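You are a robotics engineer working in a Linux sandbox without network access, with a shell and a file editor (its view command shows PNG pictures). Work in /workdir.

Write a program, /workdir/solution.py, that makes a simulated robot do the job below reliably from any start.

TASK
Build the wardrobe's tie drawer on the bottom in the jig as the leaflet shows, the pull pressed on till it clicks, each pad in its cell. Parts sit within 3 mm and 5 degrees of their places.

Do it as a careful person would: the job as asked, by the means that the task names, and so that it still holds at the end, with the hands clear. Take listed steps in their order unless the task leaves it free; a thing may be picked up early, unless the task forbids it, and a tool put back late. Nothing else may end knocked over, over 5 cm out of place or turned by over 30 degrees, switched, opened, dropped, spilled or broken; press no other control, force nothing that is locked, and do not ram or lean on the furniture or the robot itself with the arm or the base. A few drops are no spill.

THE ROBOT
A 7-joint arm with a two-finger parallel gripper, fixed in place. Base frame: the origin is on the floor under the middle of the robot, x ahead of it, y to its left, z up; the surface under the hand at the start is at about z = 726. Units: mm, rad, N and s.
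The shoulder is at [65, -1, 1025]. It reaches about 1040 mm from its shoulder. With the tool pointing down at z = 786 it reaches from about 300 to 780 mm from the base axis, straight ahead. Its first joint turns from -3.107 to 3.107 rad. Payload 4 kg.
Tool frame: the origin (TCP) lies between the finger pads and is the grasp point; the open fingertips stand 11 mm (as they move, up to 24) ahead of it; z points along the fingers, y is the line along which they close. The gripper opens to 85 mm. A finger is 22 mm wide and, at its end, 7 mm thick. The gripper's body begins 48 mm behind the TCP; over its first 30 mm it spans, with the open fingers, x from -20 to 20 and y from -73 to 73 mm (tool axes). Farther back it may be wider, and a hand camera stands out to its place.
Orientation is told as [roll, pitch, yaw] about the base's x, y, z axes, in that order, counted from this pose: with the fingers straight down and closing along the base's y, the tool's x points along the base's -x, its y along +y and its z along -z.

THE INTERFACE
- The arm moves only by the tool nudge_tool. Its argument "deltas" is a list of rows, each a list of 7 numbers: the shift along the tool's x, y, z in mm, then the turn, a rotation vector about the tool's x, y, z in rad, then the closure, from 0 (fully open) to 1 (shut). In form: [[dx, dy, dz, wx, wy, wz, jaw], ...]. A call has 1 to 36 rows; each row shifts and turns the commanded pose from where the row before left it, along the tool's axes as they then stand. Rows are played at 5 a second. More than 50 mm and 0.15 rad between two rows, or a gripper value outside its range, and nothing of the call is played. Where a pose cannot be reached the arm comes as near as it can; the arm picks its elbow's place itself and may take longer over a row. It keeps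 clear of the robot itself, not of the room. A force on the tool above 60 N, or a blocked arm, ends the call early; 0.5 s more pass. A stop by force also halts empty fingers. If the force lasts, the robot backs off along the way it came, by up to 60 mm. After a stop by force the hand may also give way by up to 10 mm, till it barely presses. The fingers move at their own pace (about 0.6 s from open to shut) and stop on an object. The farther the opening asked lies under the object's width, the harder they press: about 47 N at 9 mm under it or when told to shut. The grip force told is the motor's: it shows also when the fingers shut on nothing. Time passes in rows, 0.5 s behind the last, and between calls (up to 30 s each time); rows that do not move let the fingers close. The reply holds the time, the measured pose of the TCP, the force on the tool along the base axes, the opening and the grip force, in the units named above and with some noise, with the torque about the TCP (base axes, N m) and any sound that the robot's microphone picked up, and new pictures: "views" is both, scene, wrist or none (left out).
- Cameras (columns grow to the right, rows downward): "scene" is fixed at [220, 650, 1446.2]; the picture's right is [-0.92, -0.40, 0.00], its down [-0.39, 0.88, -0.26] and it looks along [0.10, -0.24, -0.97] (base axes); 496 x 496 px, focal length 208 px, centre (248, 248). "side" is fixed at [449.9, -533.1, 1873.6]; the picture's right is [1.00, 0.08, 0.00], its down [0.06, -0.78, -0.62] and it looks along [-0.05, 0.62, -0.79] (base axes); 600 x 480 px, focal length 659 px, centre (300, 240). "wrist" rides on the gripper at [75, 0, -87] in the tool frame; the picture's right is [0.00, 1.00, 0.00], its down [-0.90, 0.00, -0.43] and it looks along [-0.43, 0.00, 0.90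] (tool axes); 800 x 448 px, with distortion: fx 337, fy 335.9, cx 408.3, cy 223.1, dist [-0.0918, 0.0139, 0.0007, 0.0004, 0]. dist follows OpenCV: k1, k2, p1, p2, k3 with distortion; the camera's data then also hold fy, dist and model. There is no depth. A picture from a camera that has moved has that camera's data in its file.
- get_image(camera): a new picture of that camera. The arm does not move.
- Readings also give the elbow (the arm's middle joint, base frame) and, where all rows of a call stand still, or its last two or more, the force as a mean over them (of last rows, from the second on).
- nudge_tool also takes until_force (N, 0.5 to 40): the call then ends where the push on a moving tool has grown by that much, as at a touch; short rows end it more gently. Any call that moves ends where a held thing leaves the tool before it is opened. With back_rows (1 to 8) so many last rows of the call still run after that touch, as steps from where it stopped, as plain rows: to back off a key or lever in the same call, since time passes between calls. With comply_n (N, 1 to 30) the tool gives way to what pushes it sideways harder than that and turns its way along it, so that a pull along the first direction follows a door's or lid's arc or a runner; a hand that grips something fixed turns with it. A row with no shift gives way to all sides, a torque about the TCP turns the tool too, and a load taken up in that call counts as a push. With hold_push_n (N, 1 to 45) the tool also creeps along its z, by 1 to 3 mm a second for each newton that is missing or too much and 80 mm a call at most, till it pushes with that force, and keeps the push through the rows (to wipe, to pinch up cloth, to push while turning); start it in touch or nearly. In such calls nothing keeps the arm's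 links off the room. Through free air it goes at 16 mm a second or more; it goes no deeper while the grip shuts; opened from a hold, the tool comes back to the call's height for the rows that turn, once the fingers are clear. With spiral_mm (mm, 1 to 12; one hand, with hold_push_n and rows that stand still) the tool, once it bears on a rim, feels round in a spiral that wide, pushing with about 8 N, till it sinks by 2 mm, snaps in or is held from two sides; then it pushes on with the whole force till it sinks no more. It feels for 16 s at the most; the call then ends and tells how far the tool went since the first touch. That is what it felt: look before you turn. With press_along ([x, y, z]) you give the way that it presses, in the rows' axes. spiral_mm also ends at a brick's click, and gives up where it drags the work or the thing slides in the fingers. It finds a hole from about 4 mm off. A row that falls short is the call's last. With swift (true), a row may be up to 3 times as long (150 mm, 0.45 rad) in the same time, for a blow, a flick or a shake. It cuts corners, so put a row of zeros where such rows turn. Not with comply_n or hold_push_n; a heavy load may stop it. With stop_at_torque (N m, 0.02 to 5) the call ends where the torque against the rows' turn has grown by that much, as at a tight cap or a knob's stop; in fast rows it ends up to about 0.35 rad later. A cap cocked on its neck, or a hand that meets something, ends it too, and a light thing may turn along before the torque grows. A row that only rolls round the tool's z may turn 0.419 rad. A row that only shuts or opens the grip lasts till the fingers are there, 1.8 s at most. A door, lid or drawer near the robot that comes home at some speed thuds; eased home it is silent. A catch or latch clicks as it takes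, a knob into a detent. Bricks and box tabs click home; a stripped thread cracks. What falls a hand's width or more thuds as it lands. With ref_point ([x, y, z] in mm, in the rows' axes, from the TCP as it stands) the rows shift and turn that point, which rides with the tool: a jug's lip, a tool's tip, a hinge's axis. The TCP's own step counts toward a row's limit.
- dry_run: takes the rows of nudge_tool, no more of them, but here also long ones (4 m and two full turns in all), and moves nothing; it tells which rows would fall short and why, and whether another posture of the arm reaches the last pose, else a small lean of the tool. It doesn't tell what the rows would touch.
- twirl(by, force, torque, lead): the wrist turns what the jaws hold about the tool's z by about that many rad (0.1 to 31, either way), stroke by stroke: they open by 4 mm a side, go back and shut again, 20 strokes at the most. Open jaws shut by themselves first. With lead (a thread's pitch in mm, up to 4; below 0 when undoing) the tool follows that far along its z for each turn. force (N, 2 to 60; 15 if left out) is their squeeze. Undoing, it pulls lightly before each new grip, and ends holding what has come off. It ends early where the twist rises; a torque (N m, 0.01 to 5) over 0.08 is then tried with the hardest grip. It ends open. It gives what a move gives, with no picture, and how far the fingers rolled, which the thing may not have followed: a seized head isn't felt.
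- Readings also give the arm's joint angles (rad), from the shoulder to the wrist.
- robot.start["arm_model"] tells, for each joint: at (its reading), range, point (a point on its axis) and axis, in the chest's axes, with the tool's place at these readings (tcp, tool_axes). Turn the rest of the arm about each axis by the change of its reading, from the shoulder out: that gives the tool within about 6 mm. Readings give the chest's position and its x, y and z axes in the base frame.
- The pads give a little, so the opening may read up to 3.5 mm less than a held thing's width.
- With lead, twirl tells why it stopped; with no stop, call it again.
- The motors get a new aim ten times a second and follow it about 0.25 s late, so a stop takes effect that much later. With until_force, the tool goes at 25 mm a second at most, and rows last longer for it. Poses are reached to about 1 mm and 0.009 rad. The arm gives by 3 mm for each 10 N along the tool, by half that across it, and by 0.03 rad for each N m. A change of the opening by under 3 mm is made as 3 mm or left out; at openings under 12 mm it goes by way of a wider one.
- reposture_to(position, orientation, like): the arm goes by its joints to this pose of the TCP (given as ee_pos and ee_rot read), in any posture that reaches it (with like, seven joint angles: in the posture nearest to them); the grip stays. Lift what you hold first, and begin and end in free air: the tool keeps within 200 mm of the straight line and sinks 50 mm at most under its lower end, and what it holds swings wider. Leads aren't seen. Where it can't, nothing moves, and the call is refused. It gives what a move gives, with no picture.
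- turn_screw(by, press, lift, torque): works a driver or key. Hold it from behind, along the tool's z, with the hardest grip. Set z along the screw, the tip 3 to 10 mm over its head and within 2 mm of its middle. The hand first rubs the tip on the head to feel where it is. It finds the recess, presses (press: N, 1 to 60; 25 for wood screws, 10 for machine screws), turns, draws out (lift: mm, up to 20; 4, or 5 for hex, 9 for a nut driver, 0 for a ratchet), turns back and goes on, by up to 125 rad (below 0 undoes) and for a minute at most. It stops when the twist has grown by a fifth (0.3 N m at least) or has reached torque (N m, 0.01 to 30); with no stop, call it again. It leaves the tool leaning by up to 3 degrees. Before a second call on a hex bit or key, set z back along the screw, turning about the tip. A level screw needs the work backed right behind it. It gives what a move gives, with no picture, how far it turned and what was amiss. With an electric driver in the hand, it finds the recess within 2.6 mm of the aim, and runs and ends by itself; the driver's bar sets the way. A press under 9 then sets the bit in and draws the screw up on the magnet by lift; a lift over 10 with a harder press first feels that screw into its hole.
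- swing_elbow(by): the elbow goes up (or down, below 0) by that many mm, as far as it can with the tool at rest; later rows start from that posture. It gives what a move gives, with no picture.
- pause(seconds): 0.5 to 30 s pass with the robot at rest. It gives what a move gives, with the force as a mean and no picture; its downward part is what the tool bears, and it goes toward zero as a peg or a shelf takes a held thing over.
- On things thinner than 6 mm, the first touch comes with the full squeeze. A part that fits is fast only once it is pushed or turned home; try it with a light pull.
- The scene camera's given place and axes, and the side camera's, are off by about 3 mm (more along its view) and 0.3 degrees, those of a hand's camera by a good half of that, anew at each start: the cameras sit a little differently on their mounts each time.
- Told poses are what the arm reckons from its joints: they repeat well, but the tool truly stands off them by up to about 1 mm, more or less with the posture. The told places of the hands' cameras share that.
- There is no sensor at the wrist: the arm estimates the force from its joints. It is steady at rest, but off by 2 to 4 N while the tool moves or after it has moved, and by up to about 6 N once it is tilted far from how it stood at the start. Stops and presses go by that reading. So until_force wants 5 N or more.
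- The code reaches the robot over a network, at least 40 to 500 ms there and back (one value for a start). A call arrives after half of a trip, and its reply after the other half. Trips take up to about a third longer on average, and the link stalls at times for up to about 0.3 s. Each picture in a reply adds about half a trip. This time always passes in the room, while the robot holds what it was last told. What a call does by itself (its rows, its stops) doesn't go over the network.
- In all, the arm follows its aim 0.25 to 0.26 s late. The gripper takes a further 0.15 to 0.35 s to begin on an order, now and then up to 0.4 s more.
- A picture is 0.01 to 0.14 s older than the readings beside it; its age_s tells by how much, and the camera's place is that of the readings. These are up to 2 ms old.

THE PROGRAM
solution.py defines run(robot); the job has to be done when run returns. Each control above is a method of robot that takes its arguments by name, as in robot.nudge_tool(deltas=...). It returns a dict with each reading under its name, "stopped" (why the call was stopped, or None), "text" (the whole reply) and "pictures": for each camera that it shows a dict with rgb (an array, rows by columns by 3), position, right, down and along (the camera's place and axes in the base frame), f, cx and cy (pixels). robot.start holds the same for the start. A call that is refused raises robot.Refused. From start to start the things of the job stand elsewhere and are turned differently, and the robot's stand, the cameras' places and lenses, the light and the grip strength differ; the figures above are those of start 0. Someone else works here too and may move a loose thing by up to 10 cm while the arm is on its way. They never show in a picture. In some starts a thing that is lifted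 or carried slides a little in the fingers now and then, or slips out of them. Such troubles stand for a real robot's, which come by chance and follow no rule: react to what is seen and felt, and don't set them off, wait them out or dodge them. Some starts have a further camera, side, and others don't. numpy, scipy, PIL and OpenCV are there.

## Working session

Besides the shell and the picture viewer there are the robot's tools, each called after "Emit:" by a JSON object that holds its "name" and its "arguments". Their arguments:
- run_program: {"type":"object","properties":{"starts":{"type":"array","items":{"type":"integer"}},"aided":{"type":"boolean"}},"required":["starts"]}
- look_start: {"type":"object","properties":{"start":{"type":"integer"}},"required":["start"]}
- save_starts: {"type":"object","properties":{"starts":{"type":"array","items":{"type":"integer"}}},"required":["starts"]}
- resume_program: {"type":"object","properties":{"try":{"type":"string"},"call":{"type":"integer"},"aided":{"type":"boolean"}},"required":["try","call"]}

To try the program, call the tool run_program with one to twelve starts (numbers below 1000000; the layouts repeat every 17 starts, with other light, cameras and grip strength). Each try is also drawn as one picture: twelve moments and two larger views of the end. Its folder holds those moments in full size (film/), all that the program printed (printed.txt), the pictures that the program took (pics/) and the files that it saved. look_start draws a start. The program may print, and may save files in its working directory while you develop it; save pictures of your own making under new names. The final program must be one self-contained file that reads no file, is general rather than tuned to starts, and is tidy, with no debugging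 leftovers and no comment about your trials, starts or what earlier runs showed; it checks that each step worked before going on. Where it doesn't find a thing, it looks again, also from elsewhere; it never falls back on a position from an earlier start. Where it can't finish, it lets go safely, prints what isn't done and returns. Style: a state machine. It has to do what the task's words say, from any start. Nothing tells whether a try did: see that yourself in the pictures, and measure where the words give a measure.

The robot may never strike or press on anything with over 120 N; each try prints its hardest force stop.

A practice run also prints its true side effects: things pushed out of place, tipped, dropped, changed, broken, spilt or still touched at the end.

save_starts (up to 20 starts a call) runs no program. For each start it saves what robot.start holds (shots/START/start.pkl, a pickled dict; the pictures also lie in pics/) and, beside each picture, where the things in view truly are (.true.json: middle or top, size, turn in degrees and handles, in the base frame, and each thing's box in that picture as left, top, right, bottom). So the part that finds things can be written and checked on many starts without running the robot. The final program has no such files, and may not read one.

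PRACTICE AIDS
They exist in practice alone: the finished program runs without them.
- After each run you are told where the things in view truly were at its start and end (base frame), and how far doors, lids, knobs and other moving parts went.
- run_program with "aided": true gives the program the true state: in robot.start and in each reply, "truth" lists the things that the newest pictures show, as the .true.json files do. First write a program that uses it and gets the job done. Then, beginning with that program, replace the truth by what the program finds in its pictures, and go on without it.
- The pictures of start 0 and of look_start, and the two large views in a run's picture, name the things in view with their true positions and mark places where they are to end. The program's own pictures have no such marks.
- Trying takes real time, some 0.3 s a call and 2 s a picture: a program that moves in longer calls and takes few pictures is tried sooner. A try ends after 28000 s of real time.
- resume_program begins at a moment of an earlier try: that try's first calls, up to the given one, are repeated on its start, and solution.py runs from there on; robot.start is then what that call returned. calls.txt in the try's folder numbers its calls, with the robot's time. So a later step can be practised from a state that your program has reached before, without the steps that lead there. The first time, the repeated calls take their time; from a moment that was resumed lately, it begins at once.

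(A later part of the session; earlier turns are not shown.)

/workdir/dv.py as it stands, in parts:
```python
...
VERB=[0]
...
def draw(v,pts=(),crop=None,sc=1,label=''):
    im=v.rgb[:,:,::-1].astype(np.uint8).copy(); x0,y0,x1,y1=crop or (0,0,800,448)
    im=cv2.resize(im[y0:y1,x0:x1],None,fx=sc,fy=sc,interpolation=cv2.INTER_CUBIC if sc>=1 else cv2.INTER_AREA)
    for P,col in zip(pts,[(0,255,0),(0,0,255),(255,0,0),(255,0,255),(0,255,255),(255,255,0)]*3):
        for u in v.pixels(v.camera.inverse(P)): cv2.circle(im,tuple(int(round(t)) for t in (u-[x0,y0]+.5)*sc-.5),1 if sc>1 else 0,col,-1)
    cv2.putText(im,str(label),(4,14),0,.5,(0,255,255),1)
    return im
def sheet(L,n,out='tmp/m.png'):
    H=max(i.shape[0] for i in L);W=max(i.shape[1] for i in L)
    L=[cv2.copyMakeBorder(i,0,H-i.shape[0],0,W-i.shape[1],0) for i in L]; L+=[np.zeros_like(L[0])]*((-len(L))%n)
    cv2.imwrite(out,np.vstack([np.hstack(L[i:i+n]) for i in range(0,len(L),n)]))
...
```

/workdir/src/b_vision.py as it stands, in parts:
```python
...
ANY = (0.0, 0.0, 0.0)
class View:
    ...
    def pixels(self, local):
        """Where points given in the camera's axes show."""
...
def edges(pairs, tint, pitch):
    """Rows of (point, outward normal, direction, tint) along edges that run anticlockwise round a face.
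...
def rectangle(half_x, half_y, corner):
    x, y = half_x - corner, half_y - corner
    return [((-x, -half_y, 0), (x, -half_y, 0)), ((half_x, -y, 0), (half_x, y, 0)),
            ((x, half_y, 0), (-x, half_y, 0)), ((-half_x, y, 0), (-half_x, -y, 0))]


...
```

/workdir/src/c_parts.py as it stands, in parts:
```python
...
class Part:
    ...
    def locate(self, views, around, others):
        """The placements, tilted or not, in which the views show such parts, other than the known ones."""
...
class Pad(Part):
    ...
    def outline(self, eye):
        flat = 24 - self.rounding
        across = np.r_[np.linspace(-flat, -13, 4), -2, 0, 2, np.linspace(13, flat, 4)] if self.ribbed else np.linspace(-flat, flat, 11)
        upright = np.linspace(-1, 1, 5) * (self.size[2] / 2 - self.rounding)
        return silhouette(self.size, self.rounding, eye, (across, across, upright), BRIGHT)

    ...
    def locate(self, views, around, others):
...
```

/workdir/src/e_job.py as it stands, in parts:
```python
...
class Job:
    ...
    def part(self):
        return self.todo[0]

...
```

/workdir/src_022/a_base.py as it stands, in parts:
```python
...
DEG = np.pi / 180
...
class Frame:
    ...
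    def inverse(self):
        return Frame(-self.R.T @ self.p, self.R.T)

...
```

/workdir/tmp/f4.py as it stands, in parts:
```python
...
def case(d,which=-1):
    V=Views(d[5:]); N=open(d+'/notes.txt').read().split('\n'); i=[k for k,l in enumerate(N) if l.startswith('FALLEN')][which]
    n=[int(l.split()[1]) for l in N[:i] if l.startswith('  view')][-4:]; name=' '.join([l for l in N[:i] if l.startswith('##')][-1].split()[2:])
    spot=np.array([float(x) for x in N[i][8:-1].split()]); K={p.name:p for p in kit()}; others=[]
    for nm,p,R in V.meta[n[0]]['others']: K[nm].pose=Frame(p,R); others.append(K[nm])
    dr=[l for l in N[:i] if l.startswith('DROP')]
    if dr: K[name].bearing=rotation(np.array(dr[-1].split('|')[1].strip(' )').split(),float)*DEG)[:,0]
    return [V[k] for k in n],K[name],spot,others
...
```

```bash
cd /workdir; awk '/## next_part right watch/{f=1} f' runs/022_start87/notes.txt | sed 's/off \[[^]]*\]//; s/M \[[^]]*\]//; s/J \[[^]]*\]//' | cut -c1-150 | awk '/## find_fallen/{s=1} /^FALLEN/{s=0} !s' | grep -v "^HOME\|^candidate" | sed -n '18,75p'; grep -c FALLEN runs/022_start87/notes.txt
```

```text
  t=859.1 [ 475.4 -122.7   15.3] yaw -132.7 [-0.  -0.3]  F [ 1.  0. -1.]  op 48.1 37.5   
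  t=859.9 [ 475.4 -122.7   15.3] yaw -132.7 [-0.  -0.3]  F [ 1. -0. -1.]  op 48.1 37.6   
held (0.00 -0.72 1.23 | -0.17 0.23 -0.00)
  t=861.1 [ 475.  -122.7   39.5] yaw -132.7 [-0.1 -0.2]  F [-2. -1. -0.]  op 48.1 37.6   
## lay_pad right watch cushion
FORCED right watch cushion 12 19
  t=866.6 [ 28.9 -61.4 119.9] yaw -89.7 [ 0.2 -0.2]  F [-0.  0. -2.]  op 0.0 30.6   forced: the held thing left the tool
TROUBLE the hand was stopped on its way (forced: the held thing left the tool)
## recover right watch cushion
  t=867.3 [ 28.9 -61.4 119.8] yaw -89.7 [ 0.2 -0.2]  F [-0.  0. -2.]  op 0.0 30.3   
DROP (28.87 -62.08 117.49 | -0.00 0.06 0.32)
  t=868.5 [ 28.9 -61.4 119.8] yaw -89.7 [ 0.2 -0.2]  F [-0.  0. -2.]  op 5.9 0.2   
  t=869.5 [ 29.1 -61.1 150.5] yaw -89.7 [ 0.3 -0.2]  F [ 1. -0. -1.]  op 5.9 0.0   
FALLEN [ 29. -62.   0.]
located (88.94 -69.14 49.30 | 82.19 21.24 32.25) [0.54 0.56]
located (-14.66 -61.98 21.69 | 94.03 96.59 47.02) [0.34 0.86]
## salvage right watch cushion
SALVAGE -17.0 48 64 (88.94 -69.14 49.30 | 82.19 21.24 32.25) (77.33 -56.65 74.90 | 82.05 157.29 7.26) [-17.   0.  26.]
  t=884.0 [ 73.1 -59.5 134.4] yaw -55.2 [ 2.9 -4.5]  F [-0. -0. -0.]  op 64.0 0.1   
  t=887.0 [ 77.7 -57.2  74.1] yaw -55.3 [ 2.9 -4.6]  F [ 1. -2. -1.]  op 64.0 0.1  {'until_force': 7} 
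  t=888.7 [ 78.  -57.   74.6] yaw -55.3 [ 2.9 -4.6]  F [ 2. -2. -1.]  op 59.9 37.4   
  t=891.0 [ 77.9 -56.4 110.4] yaw -55.4 [ 2.9 -4.6]  F [-2. -1. -1.]  op 59.9 37.3   
  t=892.4 [ 77.8 -56.1 138.6] yaw -55.3 [ 2.9 -4.6]  F [ 1. -1.  1.]  op 59.9 37.5   
TROUBLE it slipped out of the fingers
## recover right watch cushion
  t=893.2 [ 77.9 -56.3 138.3] yaw -55.3 [ 2.9 -4.6]  F [ 1. -1.  1.]  op 59.9 37.6   
DROP (89.10 -68.39 113.56 | 82.02 20.95 32.20)
  t=894.7 [ 77.9 -56.3 138.3] yaw -55.3 [ 2.9 -4.6]  F [ 1. -1.  1.]  op 65.5 0.0   
  t=895.6 [ 75.5 -57.9 168.9] yaw -55.4 [ 2.9 -4.6]  F [ 1.  1. -2.]  op 65.5 0.0   
FALLEN [ 89. -68.   0.]
located (94.11 -69.75 54.75 | 47.70 48.50 0.08) [0.52 0.83]
located (-86.76 -62.52 33.53 | -2.26 -0.58 1.12) [0.47 0.62]
located (-16.21 -61.93 18.95 | 99.65 96.57 47.74) [0.4  0.72]
## salvage right watch cushion
## draw_clear right watch cushion
CLEAR [97, 46, 85, 113, 148, 204, 180, 121] [ 8. 21.  0.]
  t=915.3 [ 83.7 -58.8 123.7] yaw -65.6 [ 0.2 -0.1]  F [-0. -0. -1.]  op 0.0 27.3   
  t=917.3 [ 82.9 -58.3 107.9] yaw -65.6 [ 0.2 -0.1]  F [-1. -2. -1.]  op 0.0 26.7  {'until_force': 6} stopped in row 6: the force on the tool changed 
  t=920.3 [ 89.8 -37.1 111.7] yaw -65.5 [0.5 0.1]  F [-3. -2. 12.]  op 0.0 28.3   
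  t=921.7 [ 91.2 -38.8 134.8] yaw -65.6 [ 0.2 -0.2]  F [-0. -0. -1.]  op 0.0 27.5   
FALLEN [ 94. -70.   0.]
located (94.35 -70.25 55.18 | 48.09 48.87 -1.88) [0.64 0.82]
located (-73.53 -63.56 20.85 | 98.76 93.56 49.26) [0.37 0.71]
## salvage right watch cushion
SALVAGE 21.5 48 64 (94.35 -70.25 55.18 | 48.09 48.87 -1.88) (110.67 -47.15 81.51 | -82.10 -124.74 48.51) [-15.   0.  36.]
  t=938.2 [148.3 -31.8 125.5] yaw -67.1 [-16.7  38.8]  F [ 1. -0.  0.]  op 64.4 0.0   
  t=941.4 [113.2 -47.   85.8] yaw -66.9 [-16.7  38.8]  F [-0.  1.  2.]  op 64.4 0.0  {'until_force': 7} stopped in row 12: the force on the tool chang
  t=942.8 [116.6 -45.7  87.5] yaw -67.1 [-16.6  38.8]  F [1. 0. 2.]  op 64.4 0.1   
  t=944.4 [116.8 -45.9  87.5] yaw -67.1 [-16.6  38.8]  F [1. 0. 2.]  op 0.0 27.6   
  t=946.8 [116.4 -45.7 124. ] yaw -67.1 [-16.6  38.8]  F [ 1.  1. -0.]  op 0.0 27.5   
  t=948.1 [116.5 -45.9 160.1] yaw -67.1 [-16.6  38.8]  F [ 0.  1. -2.]  op 0.0 27.6   
TROUBLE it slipped out of the fingers
## recover right watch cushion
  t=948.9 [116.5 -45.9 159.8] yaw -67.1 [-16.6  38.8]  F [ 0.  1. -2.]  op 0.0 27.2   
DROP (94.57 -70.19 127.09 | 48.15 48.45 -2.03)
  t=950.1 [116.5 -45.9 159.8] yaw -67.1 [-16.6  38.8]  F [ 0.  1. -2.]  op 5.9 0.0   
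  t=951.0 [135.5 -38.  182.5] yaw -67.1 [-16.6  38.8]  F [ 1.  0. -0.]  op 5.9 0.0   
FALLEN [ 95. -70.   0.]
14
```

```bash
cd /workdir; cat > tmp/g14.py <<'E'
exec(open('tmp/f4.py').read().split("if __name__=='__main__':\n  ims")[0])
ims=[]
for a in sys.argv[1:]:
    d,k=a.split(':'); vs,part,spot,others=case('runs/'+d,int(k)); VERB[0]=1; print(a,part.name); P=part.locate(vs,spot,others); VERB[0]=0
    print('   truth',[(vs[0].work.inverse(t['centre']).round().tolist(),t['size'],round(t['yaw']-vs[0].work.yaw/DEG),t.get('tilt')) for t in vs[0].truth if part.name.split()[-1] in t['name'] and np.linalg.norm((vs[0].work.inverse(t['centre'])-spot)[:2])<240])
    row=[]
    for v in vs:
        c=v.pixels(v.camera.inverse((P[0](part.middle) if P else spot))).astype(int); c=np.clip(c,(90,70),(710,378))
        row.append(draw(v,[P[0](part.outline(P[0].inverse(v.camera.p))[:,:3])] if P else [],(c[0]-90,c[1]-70,c[0]+90,c[1]+70),2.2,a))
    ims+=row+[row[0]*0]*(4-len(row))
sheet(ims,4)
E
grep -n "FALLEN\|FORCED" runs/022_start87/notes.txt | head; python tmp/g14.py 022_start87:-8 022_start87:-7 022_start87:-6 022_start87:-1 | grep -v candidate
```

```text
99:FORCED right side 8 13
116:FALLEN [ 48. -21.   0.]
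139:FALLEN [203.  -0.   0.]
843:FORCED pull 5 17
860:FALLEN [-238.  106.    0.]
1000:FORCED middle watch cushion 8 18
1017:FALLEN [ 97. -60.   0.]
1045:FALLEN [-280.    0.    0.]
1098:FORCED right watch cushion 12 19
1115:FALLEN [ 29. -62.   0.]
022_start87:-8 right watch cushion
      located (94.14 -69.81 54.86 | 47.87 48.55 0.04) [0.54 0.84]
      located (-16.14 -61.91 18.94 | 99.24 96.81 47.56) [0.41 0.68]
      located (-86.78 -62.52 33.53 | -2.27 -0.62 1.12) [0.47 0.62]
   truth [([84.0, -58.0, 49.0], [48.0, 48.0, 34.0], -117, 111), ([-88.0, -62.0, 17.0], [48.0, 48.0, 34.0], 90, 0), ([-29.0, -61.0, 17.0], [48.0, 48.0, 34.0], 90, 0)]
022_start87:-7 right watch cushion
      located (94.35 -70.25 55.18 | 48.11 48.87 -1.89) [0.64 0.82]
   truth [([84.0, -59.0, 49.0], [48.0, 48.0, 34.0], -118, 110), ([-88.0, -62.0, 17.0], [48.0, 48.0, 34.0], 90, 0), ([-29.0, -61.0, 17.0], [48.0, 48.0, 34.0], 90, 0)]
022_start87:-6 right watch cushion
      located (94.99 -69.08 52.95 | 48.38 52.57 1.75) [0.58 0.82]
      located (-73.66 -63.55 15.09 | 60.64 61.55 73.77) [0.3  0.67]
   truth [([84.0, -58.0, 48.0], [48.0, 48.0, 34.0], -116, 108), ([-88.0, -62.0, 17.0], [48.0, 48.0, 34.0], 90, 0), ([-29.0, -61.0, 17.0], [48.0, 48.0, 34.0], 90, 0)]
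022_start87:-1 right watch cushion
      located (94.53 -69.07 52.85 | 52.62 53.77 5.58) [0.56 0.77]
      located (-28.52 -75.69 26.61 | 117.13 5.61 -5.46) [0.3  0.84]
   truth [([83.0, -57.0, 48.0], [48.0, 48.0, 34.0], -119, 103), ([-88.0, -62.0, 17.0], [48.0, 48.0, 34.0], 90, 0), ([-30.0, -61.0, 17.0], [48.0, 48.0, 34.0], 90, 0)]
```

View /workdir/tmp/m.png

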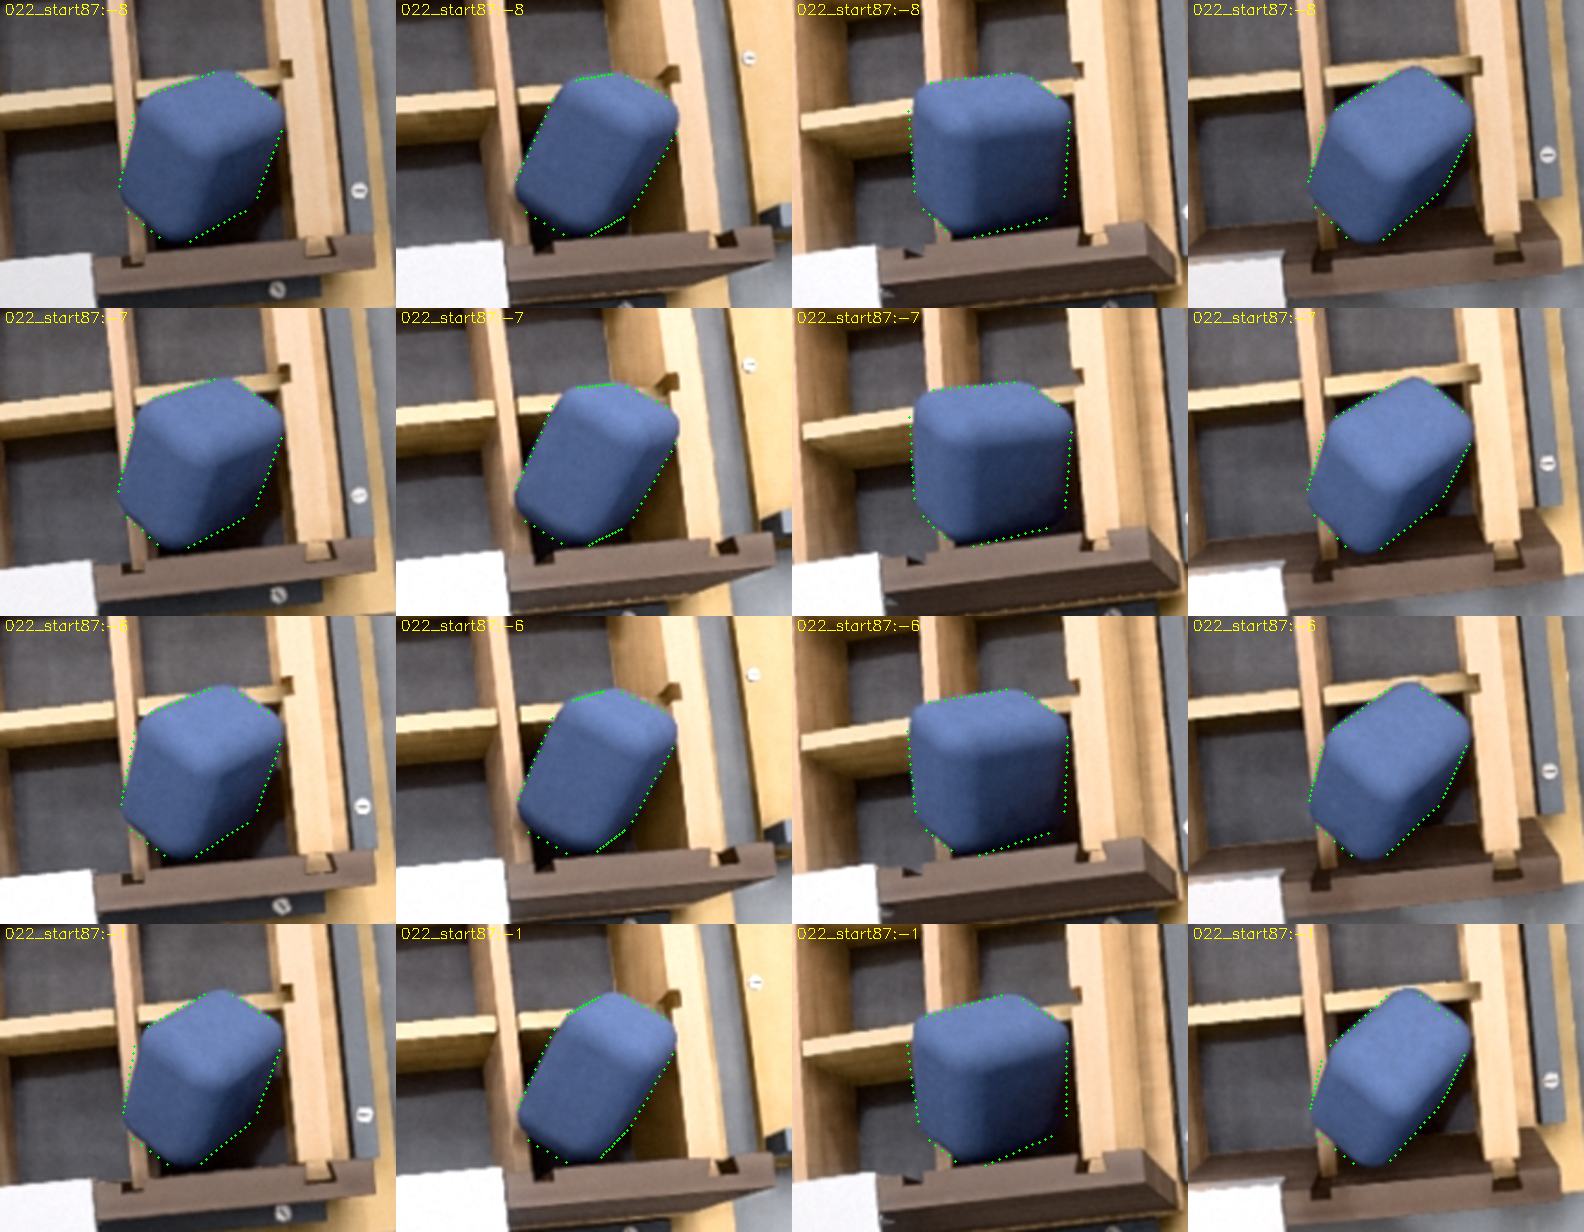

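```bash
cd /workdir; for s in 84 85 89; do echo == $s; awk '/FORCED pull/{f=1} f' runs/022_start$s/notes.txt | sed 's/off \[[^]]*\]//; s/M \[[^]]*\]//' | cut -c1-160 | awk '/## find_fallen/{s=1} /^FALLEN/{s=0} /## search/{s=1; print} /^TROUBLE|## approach/{s=0} !s' | grep -v "^HOME" | head -$((s==84?44:24)); done
```

```text
== 84
FORCED pull 3 15
  t=484.6 [-99.2 128.5 108.8] yaw 23.9 [7.2 2.9]  F [0. 1. 1.]  op 0.0 35.6 J [ 1.   1.1 -0.5]  forced: the held thing left the tool
TROUBLE the hand was stopped on its way (forced: the held thing left the tool)
## recover pull
  t=485.3 [-99.2 128.5 108.8] yaw 23.9 [7.2 2.9]  F [0. 1. 1.]  op 0.0 34.8 J [ 1.   1.1 -0.5]  
DROP (-94.36 133.58 94.01 | -0.18 -0.16 23.78)
  t=486.5 [-99.1 128.4 108.8] yaw 23.9 [7.2 2.9]  F [1. 1. 0.]  op 6.0 0.1 J [ 1.   1.1 -0.5]  
  t=487.5 [-98.4 125.  138.8] yaw 23.9 [7.2 3.1]  F [1. 1. 0.]  op 6.0 0.1 J [ 1.   1.  -0.5]  
FALLEN [-94. 134.   0.]
candidate 1.21 (-49.84 96.36 20.70 | -0.00 -0.39 -0.05)
## salvage pull
## draw_clear pull
CLEAR [167, 167, 262, 227, 227, 220, 262, 167] [ 16. -16.   0.]
  t=511.6 [-49.9  96.4  71.9] yaw -89.9 [0.1 0. ]  F [0. 1. 3.]  op 0.0 33.7 J [ 1.1  1.  -0.1]  stopped in row 14: the force on the tool passed its limit at st
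TROUBLE the hand was stopped on its way (stopped in row 14: the force on the tool passed its limit at 60 N (the readings are from after the stop); the commanded
## recover pull
  t=512.4 [-50.   96.4  72. ] yaw -89.9 [0.2 0. ]  F [0. 1. 2.]  op 0.0 33.6 J [ 1.1  1.  -0.1]   stops so far:1, the hardest at 60 N
  t=513.9 [-49.4  96.5  72.3] yaw -89.9 [0.2 0.1]  F [-0.  1.  3.]  op 5.6 0.1 J [ 1.1  1.  -0.1]   stops so far:1, the hardest at 60 N
  t=514.9 [-50.2  95.9 101.8] yaw -89.9 [-0.  0.]  F [ 0.  1. -1.]  op 5.6 0.1 J [ 1.1  1.  -0.1]   stops so far:1, the hardest at 60 N
FALLEN [-50.  96.   0.]
candidate 1.09 (-8.03 43.83 27.51 | -58.00 -0.05 0.39)
## salvage pull
## draw_clear pull
CLEAR [329, 328, 329, 329, 329, 329, 329, 328] [15. 16.  0.]
  t=533.8 [-8.  39.1 74.1] yaw -89.4 [-0.  0.]  F [1. 1. 1.]  op 0.0 35.0 J [ 1.   0.9 -0.1]   stops so far:1, the hardest at 60 N
  t=535.7 [-8.4 39.8 59.9] yaw -89.4 [-0.1 -0. ]  F [1. 1. 1.]  op 0.0 33.5 J [ 1.   0.9 -0.1] {'until_force': 6} stopped in row 6: the force on the tool change
  t=538.7 [ 5.4 53.4 60.1] yaw -89.3 [-0.1  0.2]  F [-3. -3.  7.]  op 0.0 34.4 J [ 1.   0.9 -0.1]   stops so far:1, the hardest at 60 N
  t=540.1 [ 6.9 54.7 87.1] yaw -89.4 [-0.  0.]  F [ 0.  0. -0.]  op 0.0 34.7 J [ 1.   0.9 -0.1]   stops so far:1, the hardest at 60 N
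FALLEN [-8. 44.  0.]
candidate 1.27 (-172.02 31.46 -6.51 | -17.29 -17.22 88.73)
## salvage pull
SALVAGE 27.7 34 50 (-172.02 31.46 -6.51 | -17.29 -17.22 88.73) (-178.24 21.17 8.86 | -115.44 -125.71 -50.17) [ 2.  0. 19.]
  t=558.0 [-199.5   -4.2   60.1] yaw -85.3 [ 25.4 -20.7]  F [-0.  2.  0.]  op 50.0 0.1 J [1.8 1.  0.3]   stops so far:1, the hardest at 60 N
  t=561.0 [-181.8   17.6   18.2] yaw -85.2 [ 25.5 -20.2]  F [1. 3. 2.]  op 49.6 0.1 J [1.8 1.1 0.3] {'until_force': 7} stopped in row 11: the force on the tool 
  t=562.4 [-182.8   15.9   19.6] yaw -85.2 [ 25.4 -20.4]  F [ 1.  1. -0.]  op 50.0 0.0 J [1.8 1.1 0.3]   stops so far:1, the hardest at 60 N
  t=563.9 [-182.9   15.7   19.8] yaw -85.2 [ 25.4 -20.4]  F [ 1.  1. -0.]  op 0.0 35.9 J [1.8 1.1 0.3]   stops so far:1, the hardest at 60 N
  t=566.3 [-182.9   15.5   56.4] yaw -85.2 [ 25.4 -20.2]  F [ 0.  2. -0.]  op 0.0 35.1 J [1.8 1.  0.3]   stops so far:1, the hardest at 60 N
  t=568.2 [-183.9   15.8  126.3] yaw -85.2 [ 25.4 -20.4]  F [-0.  1. -1.]  op 0.0 35.8 J [1.7 0.9 0.3]   stops so far:1, the hardest at 60 N
TROUBLE it slipped out of the fingers
## recover pull
  t=569.0 [-183.8   15.7  126. ] yaw -85.2 [ 25.4 -20.4]  F [-0.  1. -1.]  op 0.0 35.1 J [1.7 0.9 0.3]   stops so far:1, the hardest at 60 N
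DROP (-173.30 31.27 99.74 | -17.20 -16.90 88.71)
  t=570.2 [-184.    15.6  126.9] yaw -85.2 [ 25.4 -20.4]  F [-0.  1. -1.]  op 6.0 0.2 J [1.7 0.9 0.3]   stops so far:1, the hardest at 60 N
  t=571.1 [-193.3    3.   152.1] yaw -85.1 [ 25.5 -20.2]  F [-1.  3. -0.]  op 6.0 0.1 J [1.8 0.9 0.3]   stops so far:1, the hardest at 60 N
== 85
FORCED pull 12 22
  t=442.8 [ 99.5  11.4 108.8] yaw -46.1 [-0.  -0.2]  F [1. 0. 1.]  op 0.0 38.0 J [ 0.8  0.6 -0.2]  forced: the held thing left the tool
TROUBLE the hand was stopped on its way (forced: the held thing left the tool)
## recover pull
  t=443.6 [ 99.5  11.4 108.8] yaw -46.1 [-0.  -0.2]  F [1. 0. 1.]  op 0.0 38.4 J [ 0.8  0.6 -0.2]  
DROP (103.34 7.42 95.69 | 0.14 -0.12 -46.05)
  t=444.9 [ 99.5  11.4 108.8] yaw -46.1 [-0.  -0.2]  F [1. 0. 1.]  op 6.1 0.0 J [ 0.8  0.6 -0.2]  
  t=445.9 [ 99.7  11.2 138.9] yaw -46.1 [ 0.  -0.2]  F [ 1.  0. -1.]  op 6.1 0.1 J [ 0.8  0.6 -0.2]  
FALLEN [103.   7.   0.]
candidate 1.76 (242.37 33.80 2.33 | 5.39 5.91 -84.57)
## salvage pull
SALVAGE -11.3 34 50 (242.37 33.80 2.33 | 5.39 5.91 -84.57) (241.61 41.98 13.00 | 107.66 118.12 -23.87) [-3.  0. 13.]
  t=466.4 [239.3  67.3  67.8] yaw -84.6 [-24.9  -2. ]  F [ 1.  0. -0.]  op 49.9 0.0 J [ 0.6  1.1 -0.1]  
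  t=469.4 [241.1  41.5  12.2] yaw -84.6 [-25.  -2.]  F [3. 0. 0.]  op 49.9 0.1 J [ 0.6  1.1 -0.1] {'until_force': 7} 
  t=471.2 [241.1  41.7  12.5] yaw -84.6 [-24.9  -2. ]  F [3. 0. 1.]  op 33.9 47.1 J [ 0.6  1.1 -0.1]  
  t=473.6 [241.2  41.9  48.5] yaw -84.6 [-24.9  -2. ]  F [ 1. -0. -1.]  op 33.9 47.8 J [ 0.6  1.1 -0.1]  
  t=475.7 [241.5  41.6 109.5] yaw -84.6 [-24.9  -2. ]  F [ 2.  0. -1.]  op 33.9 47.7 J [ 0.6  1.  -0.1]  
## set_down pull
  t=480.0 [-280.     0.5   55.2] yaw -90.1 [-0.1  0.2]  F [ 1. -0.  0.]  op 33.9 47.4 J [ 1.5  1.  -0.1]  
  t=482.3 [-281.     1.5   30.1] yaw -90.1 [-0.1  0.3]  F [ 1. -0.  1.]  op 33.9 47.3 J [ 1.5  1.1 -0.1] {'until_force': 7} stopped in row 7: the force on the t
  t=483.6 [-281.     1.5   30.1] yaw -90.1 [-0.1  0.3]  F [ 1. -0.  1.]  op 49.9 0.1 J [ 1.5  1.1 -0.1]  
  t=484.6 [-280.4    1.    59.9] yaw -90.1 [-0.1  0.3]  F [ 1.  1. -1.]  op 49.9 0.0 J [ 1.5  1.  -0.1]  
FALLEN [-280.    0.    0.]
candidate 1.93 (-280.72 12.87 0.36 | -1.12 -1.10 -90.82)
== 89
FORCED pull 8 25
  t=607.8 [-27.2  90.9 108.2] yaw -77.8 [0.2 0. ]  F [-1.  1.  0.]  op 0.0 31.7 J [1.1 0.8 0.4]  forced: the held thing left the tool
TROUBLE the hand was stopped on its way (forced: the held thing left the tool)
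## recover pull
  t=608.7 [-27.2  90.9 108.3] yaw -77.8 [0.2 0. ]  F [-1.  1.  0.]  op 0.0 31.8 J [1.1 0.8 0.4]  
DROP (-25.64 85.92 94.88 | 0.15 -0.12 102.10)
  t=610.3 [-27.2  90.9 108.2] yaw -77.8 [0.2 0. ]  F [-1.  1.  0.]  op 5.9 0.0 J [1.1 0.8 0.4]  
  t=611.5 [-27.4  91.1 138.8] yaw -77.8 [0.2 0. ]  F [-0.  1.  0.]  op 5.9 0.0 J [1.1 0.8 0.4]  
FALLEN [-26.  86.   0.]
candidate 1.79 (-42.21 177.88 -6.53 | 0.12 -0.14 78.74)
## approach pull
grips [9.9, 10.0, 16.9, 16.9, 23.8] (-42.43 179.14 -10.00 | 0.00 0.00 78.74)
  t=634.8 [-43.2 174.4  61.6] yaw 78.9 [-0.2 -0.2]  F [ 0.  0. -0.]  op 46.6 0.1 J [ 0.8  1.1 -0.2]  
  view 69
measure (-2.59 0.38 0.01 | -0.00 -0.00 0.01) [0.5 1. ]
## search pull
TROUBLE it does not stand anywhere
## recover pull
  t=723.5 [-427.1   37.2  158.6] yaw -47.0 [17.9 17. ]  F [ 1.  1. -0.]  op 84.7 0.0 J [1.7 0.8 0.2]  
  t=724.4 [-427.1   37.2  158.6] yaw -47.0 [17.9 17. ]  F [ 1.  1. -0.]  op 84.7 0.1 J [1.7 0.8 0.2]  
  t=725.5 [-418.6   28.   185.5] yaw -47.0 [17.9 17. ]  F [1. 1. 2.]  op 84.7 0.0 J [1.7 0.7 0.2]  
FALLEN [0. 0. 0.]
candidate 1.23 (-171.30 23.55 -5.97 | -17.37 -17.17 89.02)
## salvage pull
```

```bash
cd /workdir; cat > tmp/g15.py <<'E'
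exec(open('tmp/f4.py').read().split("if __name__=='__main__':\n  ims")[0])
ims=[]
for a in sys.argv[1:]:
    d,k=a.split(':'); N=open(f'runs/{d}/notes.txt').read().split('\n'); F=[i for i,l in enumerate(N) if l.startswith('FALLEN')]; f0=[i for i,l in enumerate(N) if l.startswith('FORCED pull') or l.startswith('DROP') and 'pull' in ''.join(N[i-3:i])][0]
    vs,part,spot,others=case('runs/'+d,int(k)+sum(i<f0 for i in F)); VERB[0]=1; print(a,part.name,end=''); P=part.locate(vs,spot,others); VERB[0]=0
    T=[t for t in vs[0].truth if 'pull' in t['name']]
    print('   truth',[(vs[0].work.inverse(t['centre']).round().tolist(),round(t['yaw']-vs[0].work.yaw/DEG),t.get('tilt')) for t in T])
    row=[]
    for v in vs:
        c=v.pixels(v.camera.inverse(v.work.inverse(T[0]['centre']) if T else spot)).astype(int); c=np.clip(c,(90,70),(710,378))
        row.append(draw(v,[P[0](edges(rectangle(45,17,0),ANY,4)[:,:3])] if P else [],(c[0]-90,c[1]-70,c[0]+90,c[1]+70),2.2,a))
    ims+=row+[row[0]*0]*(4-len(row))
sheet(ims,4)
E
python tmp/g15.py 022_start84:0 022_start85:0 022_start85:1 022_start89:0
```

```text
022_start84:0 pull      candidate 1.06 (-112.37 220.35 26.55 | -38.00 -0.46 -0.08)
   truth [([-125.0, 229.0, -16.0], 0, 180)]
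022_start85:0 pull      candidate 1.74 (242.40 32.80 3.13 | 8.88 9.81 -83.98)
   truth [([243.0, 36.0, -0.0], -85, 167)]
022_start85:1 pull      candidate 1.92 (-280.73 12.83 0.39 | -1.21 -1.20 -90.81)
   truth []
022_start89:0 pull      candidate 1.7 (-43.32 172.96 -9.43 | 0.09 -0.10 78.76)
   truth []
```

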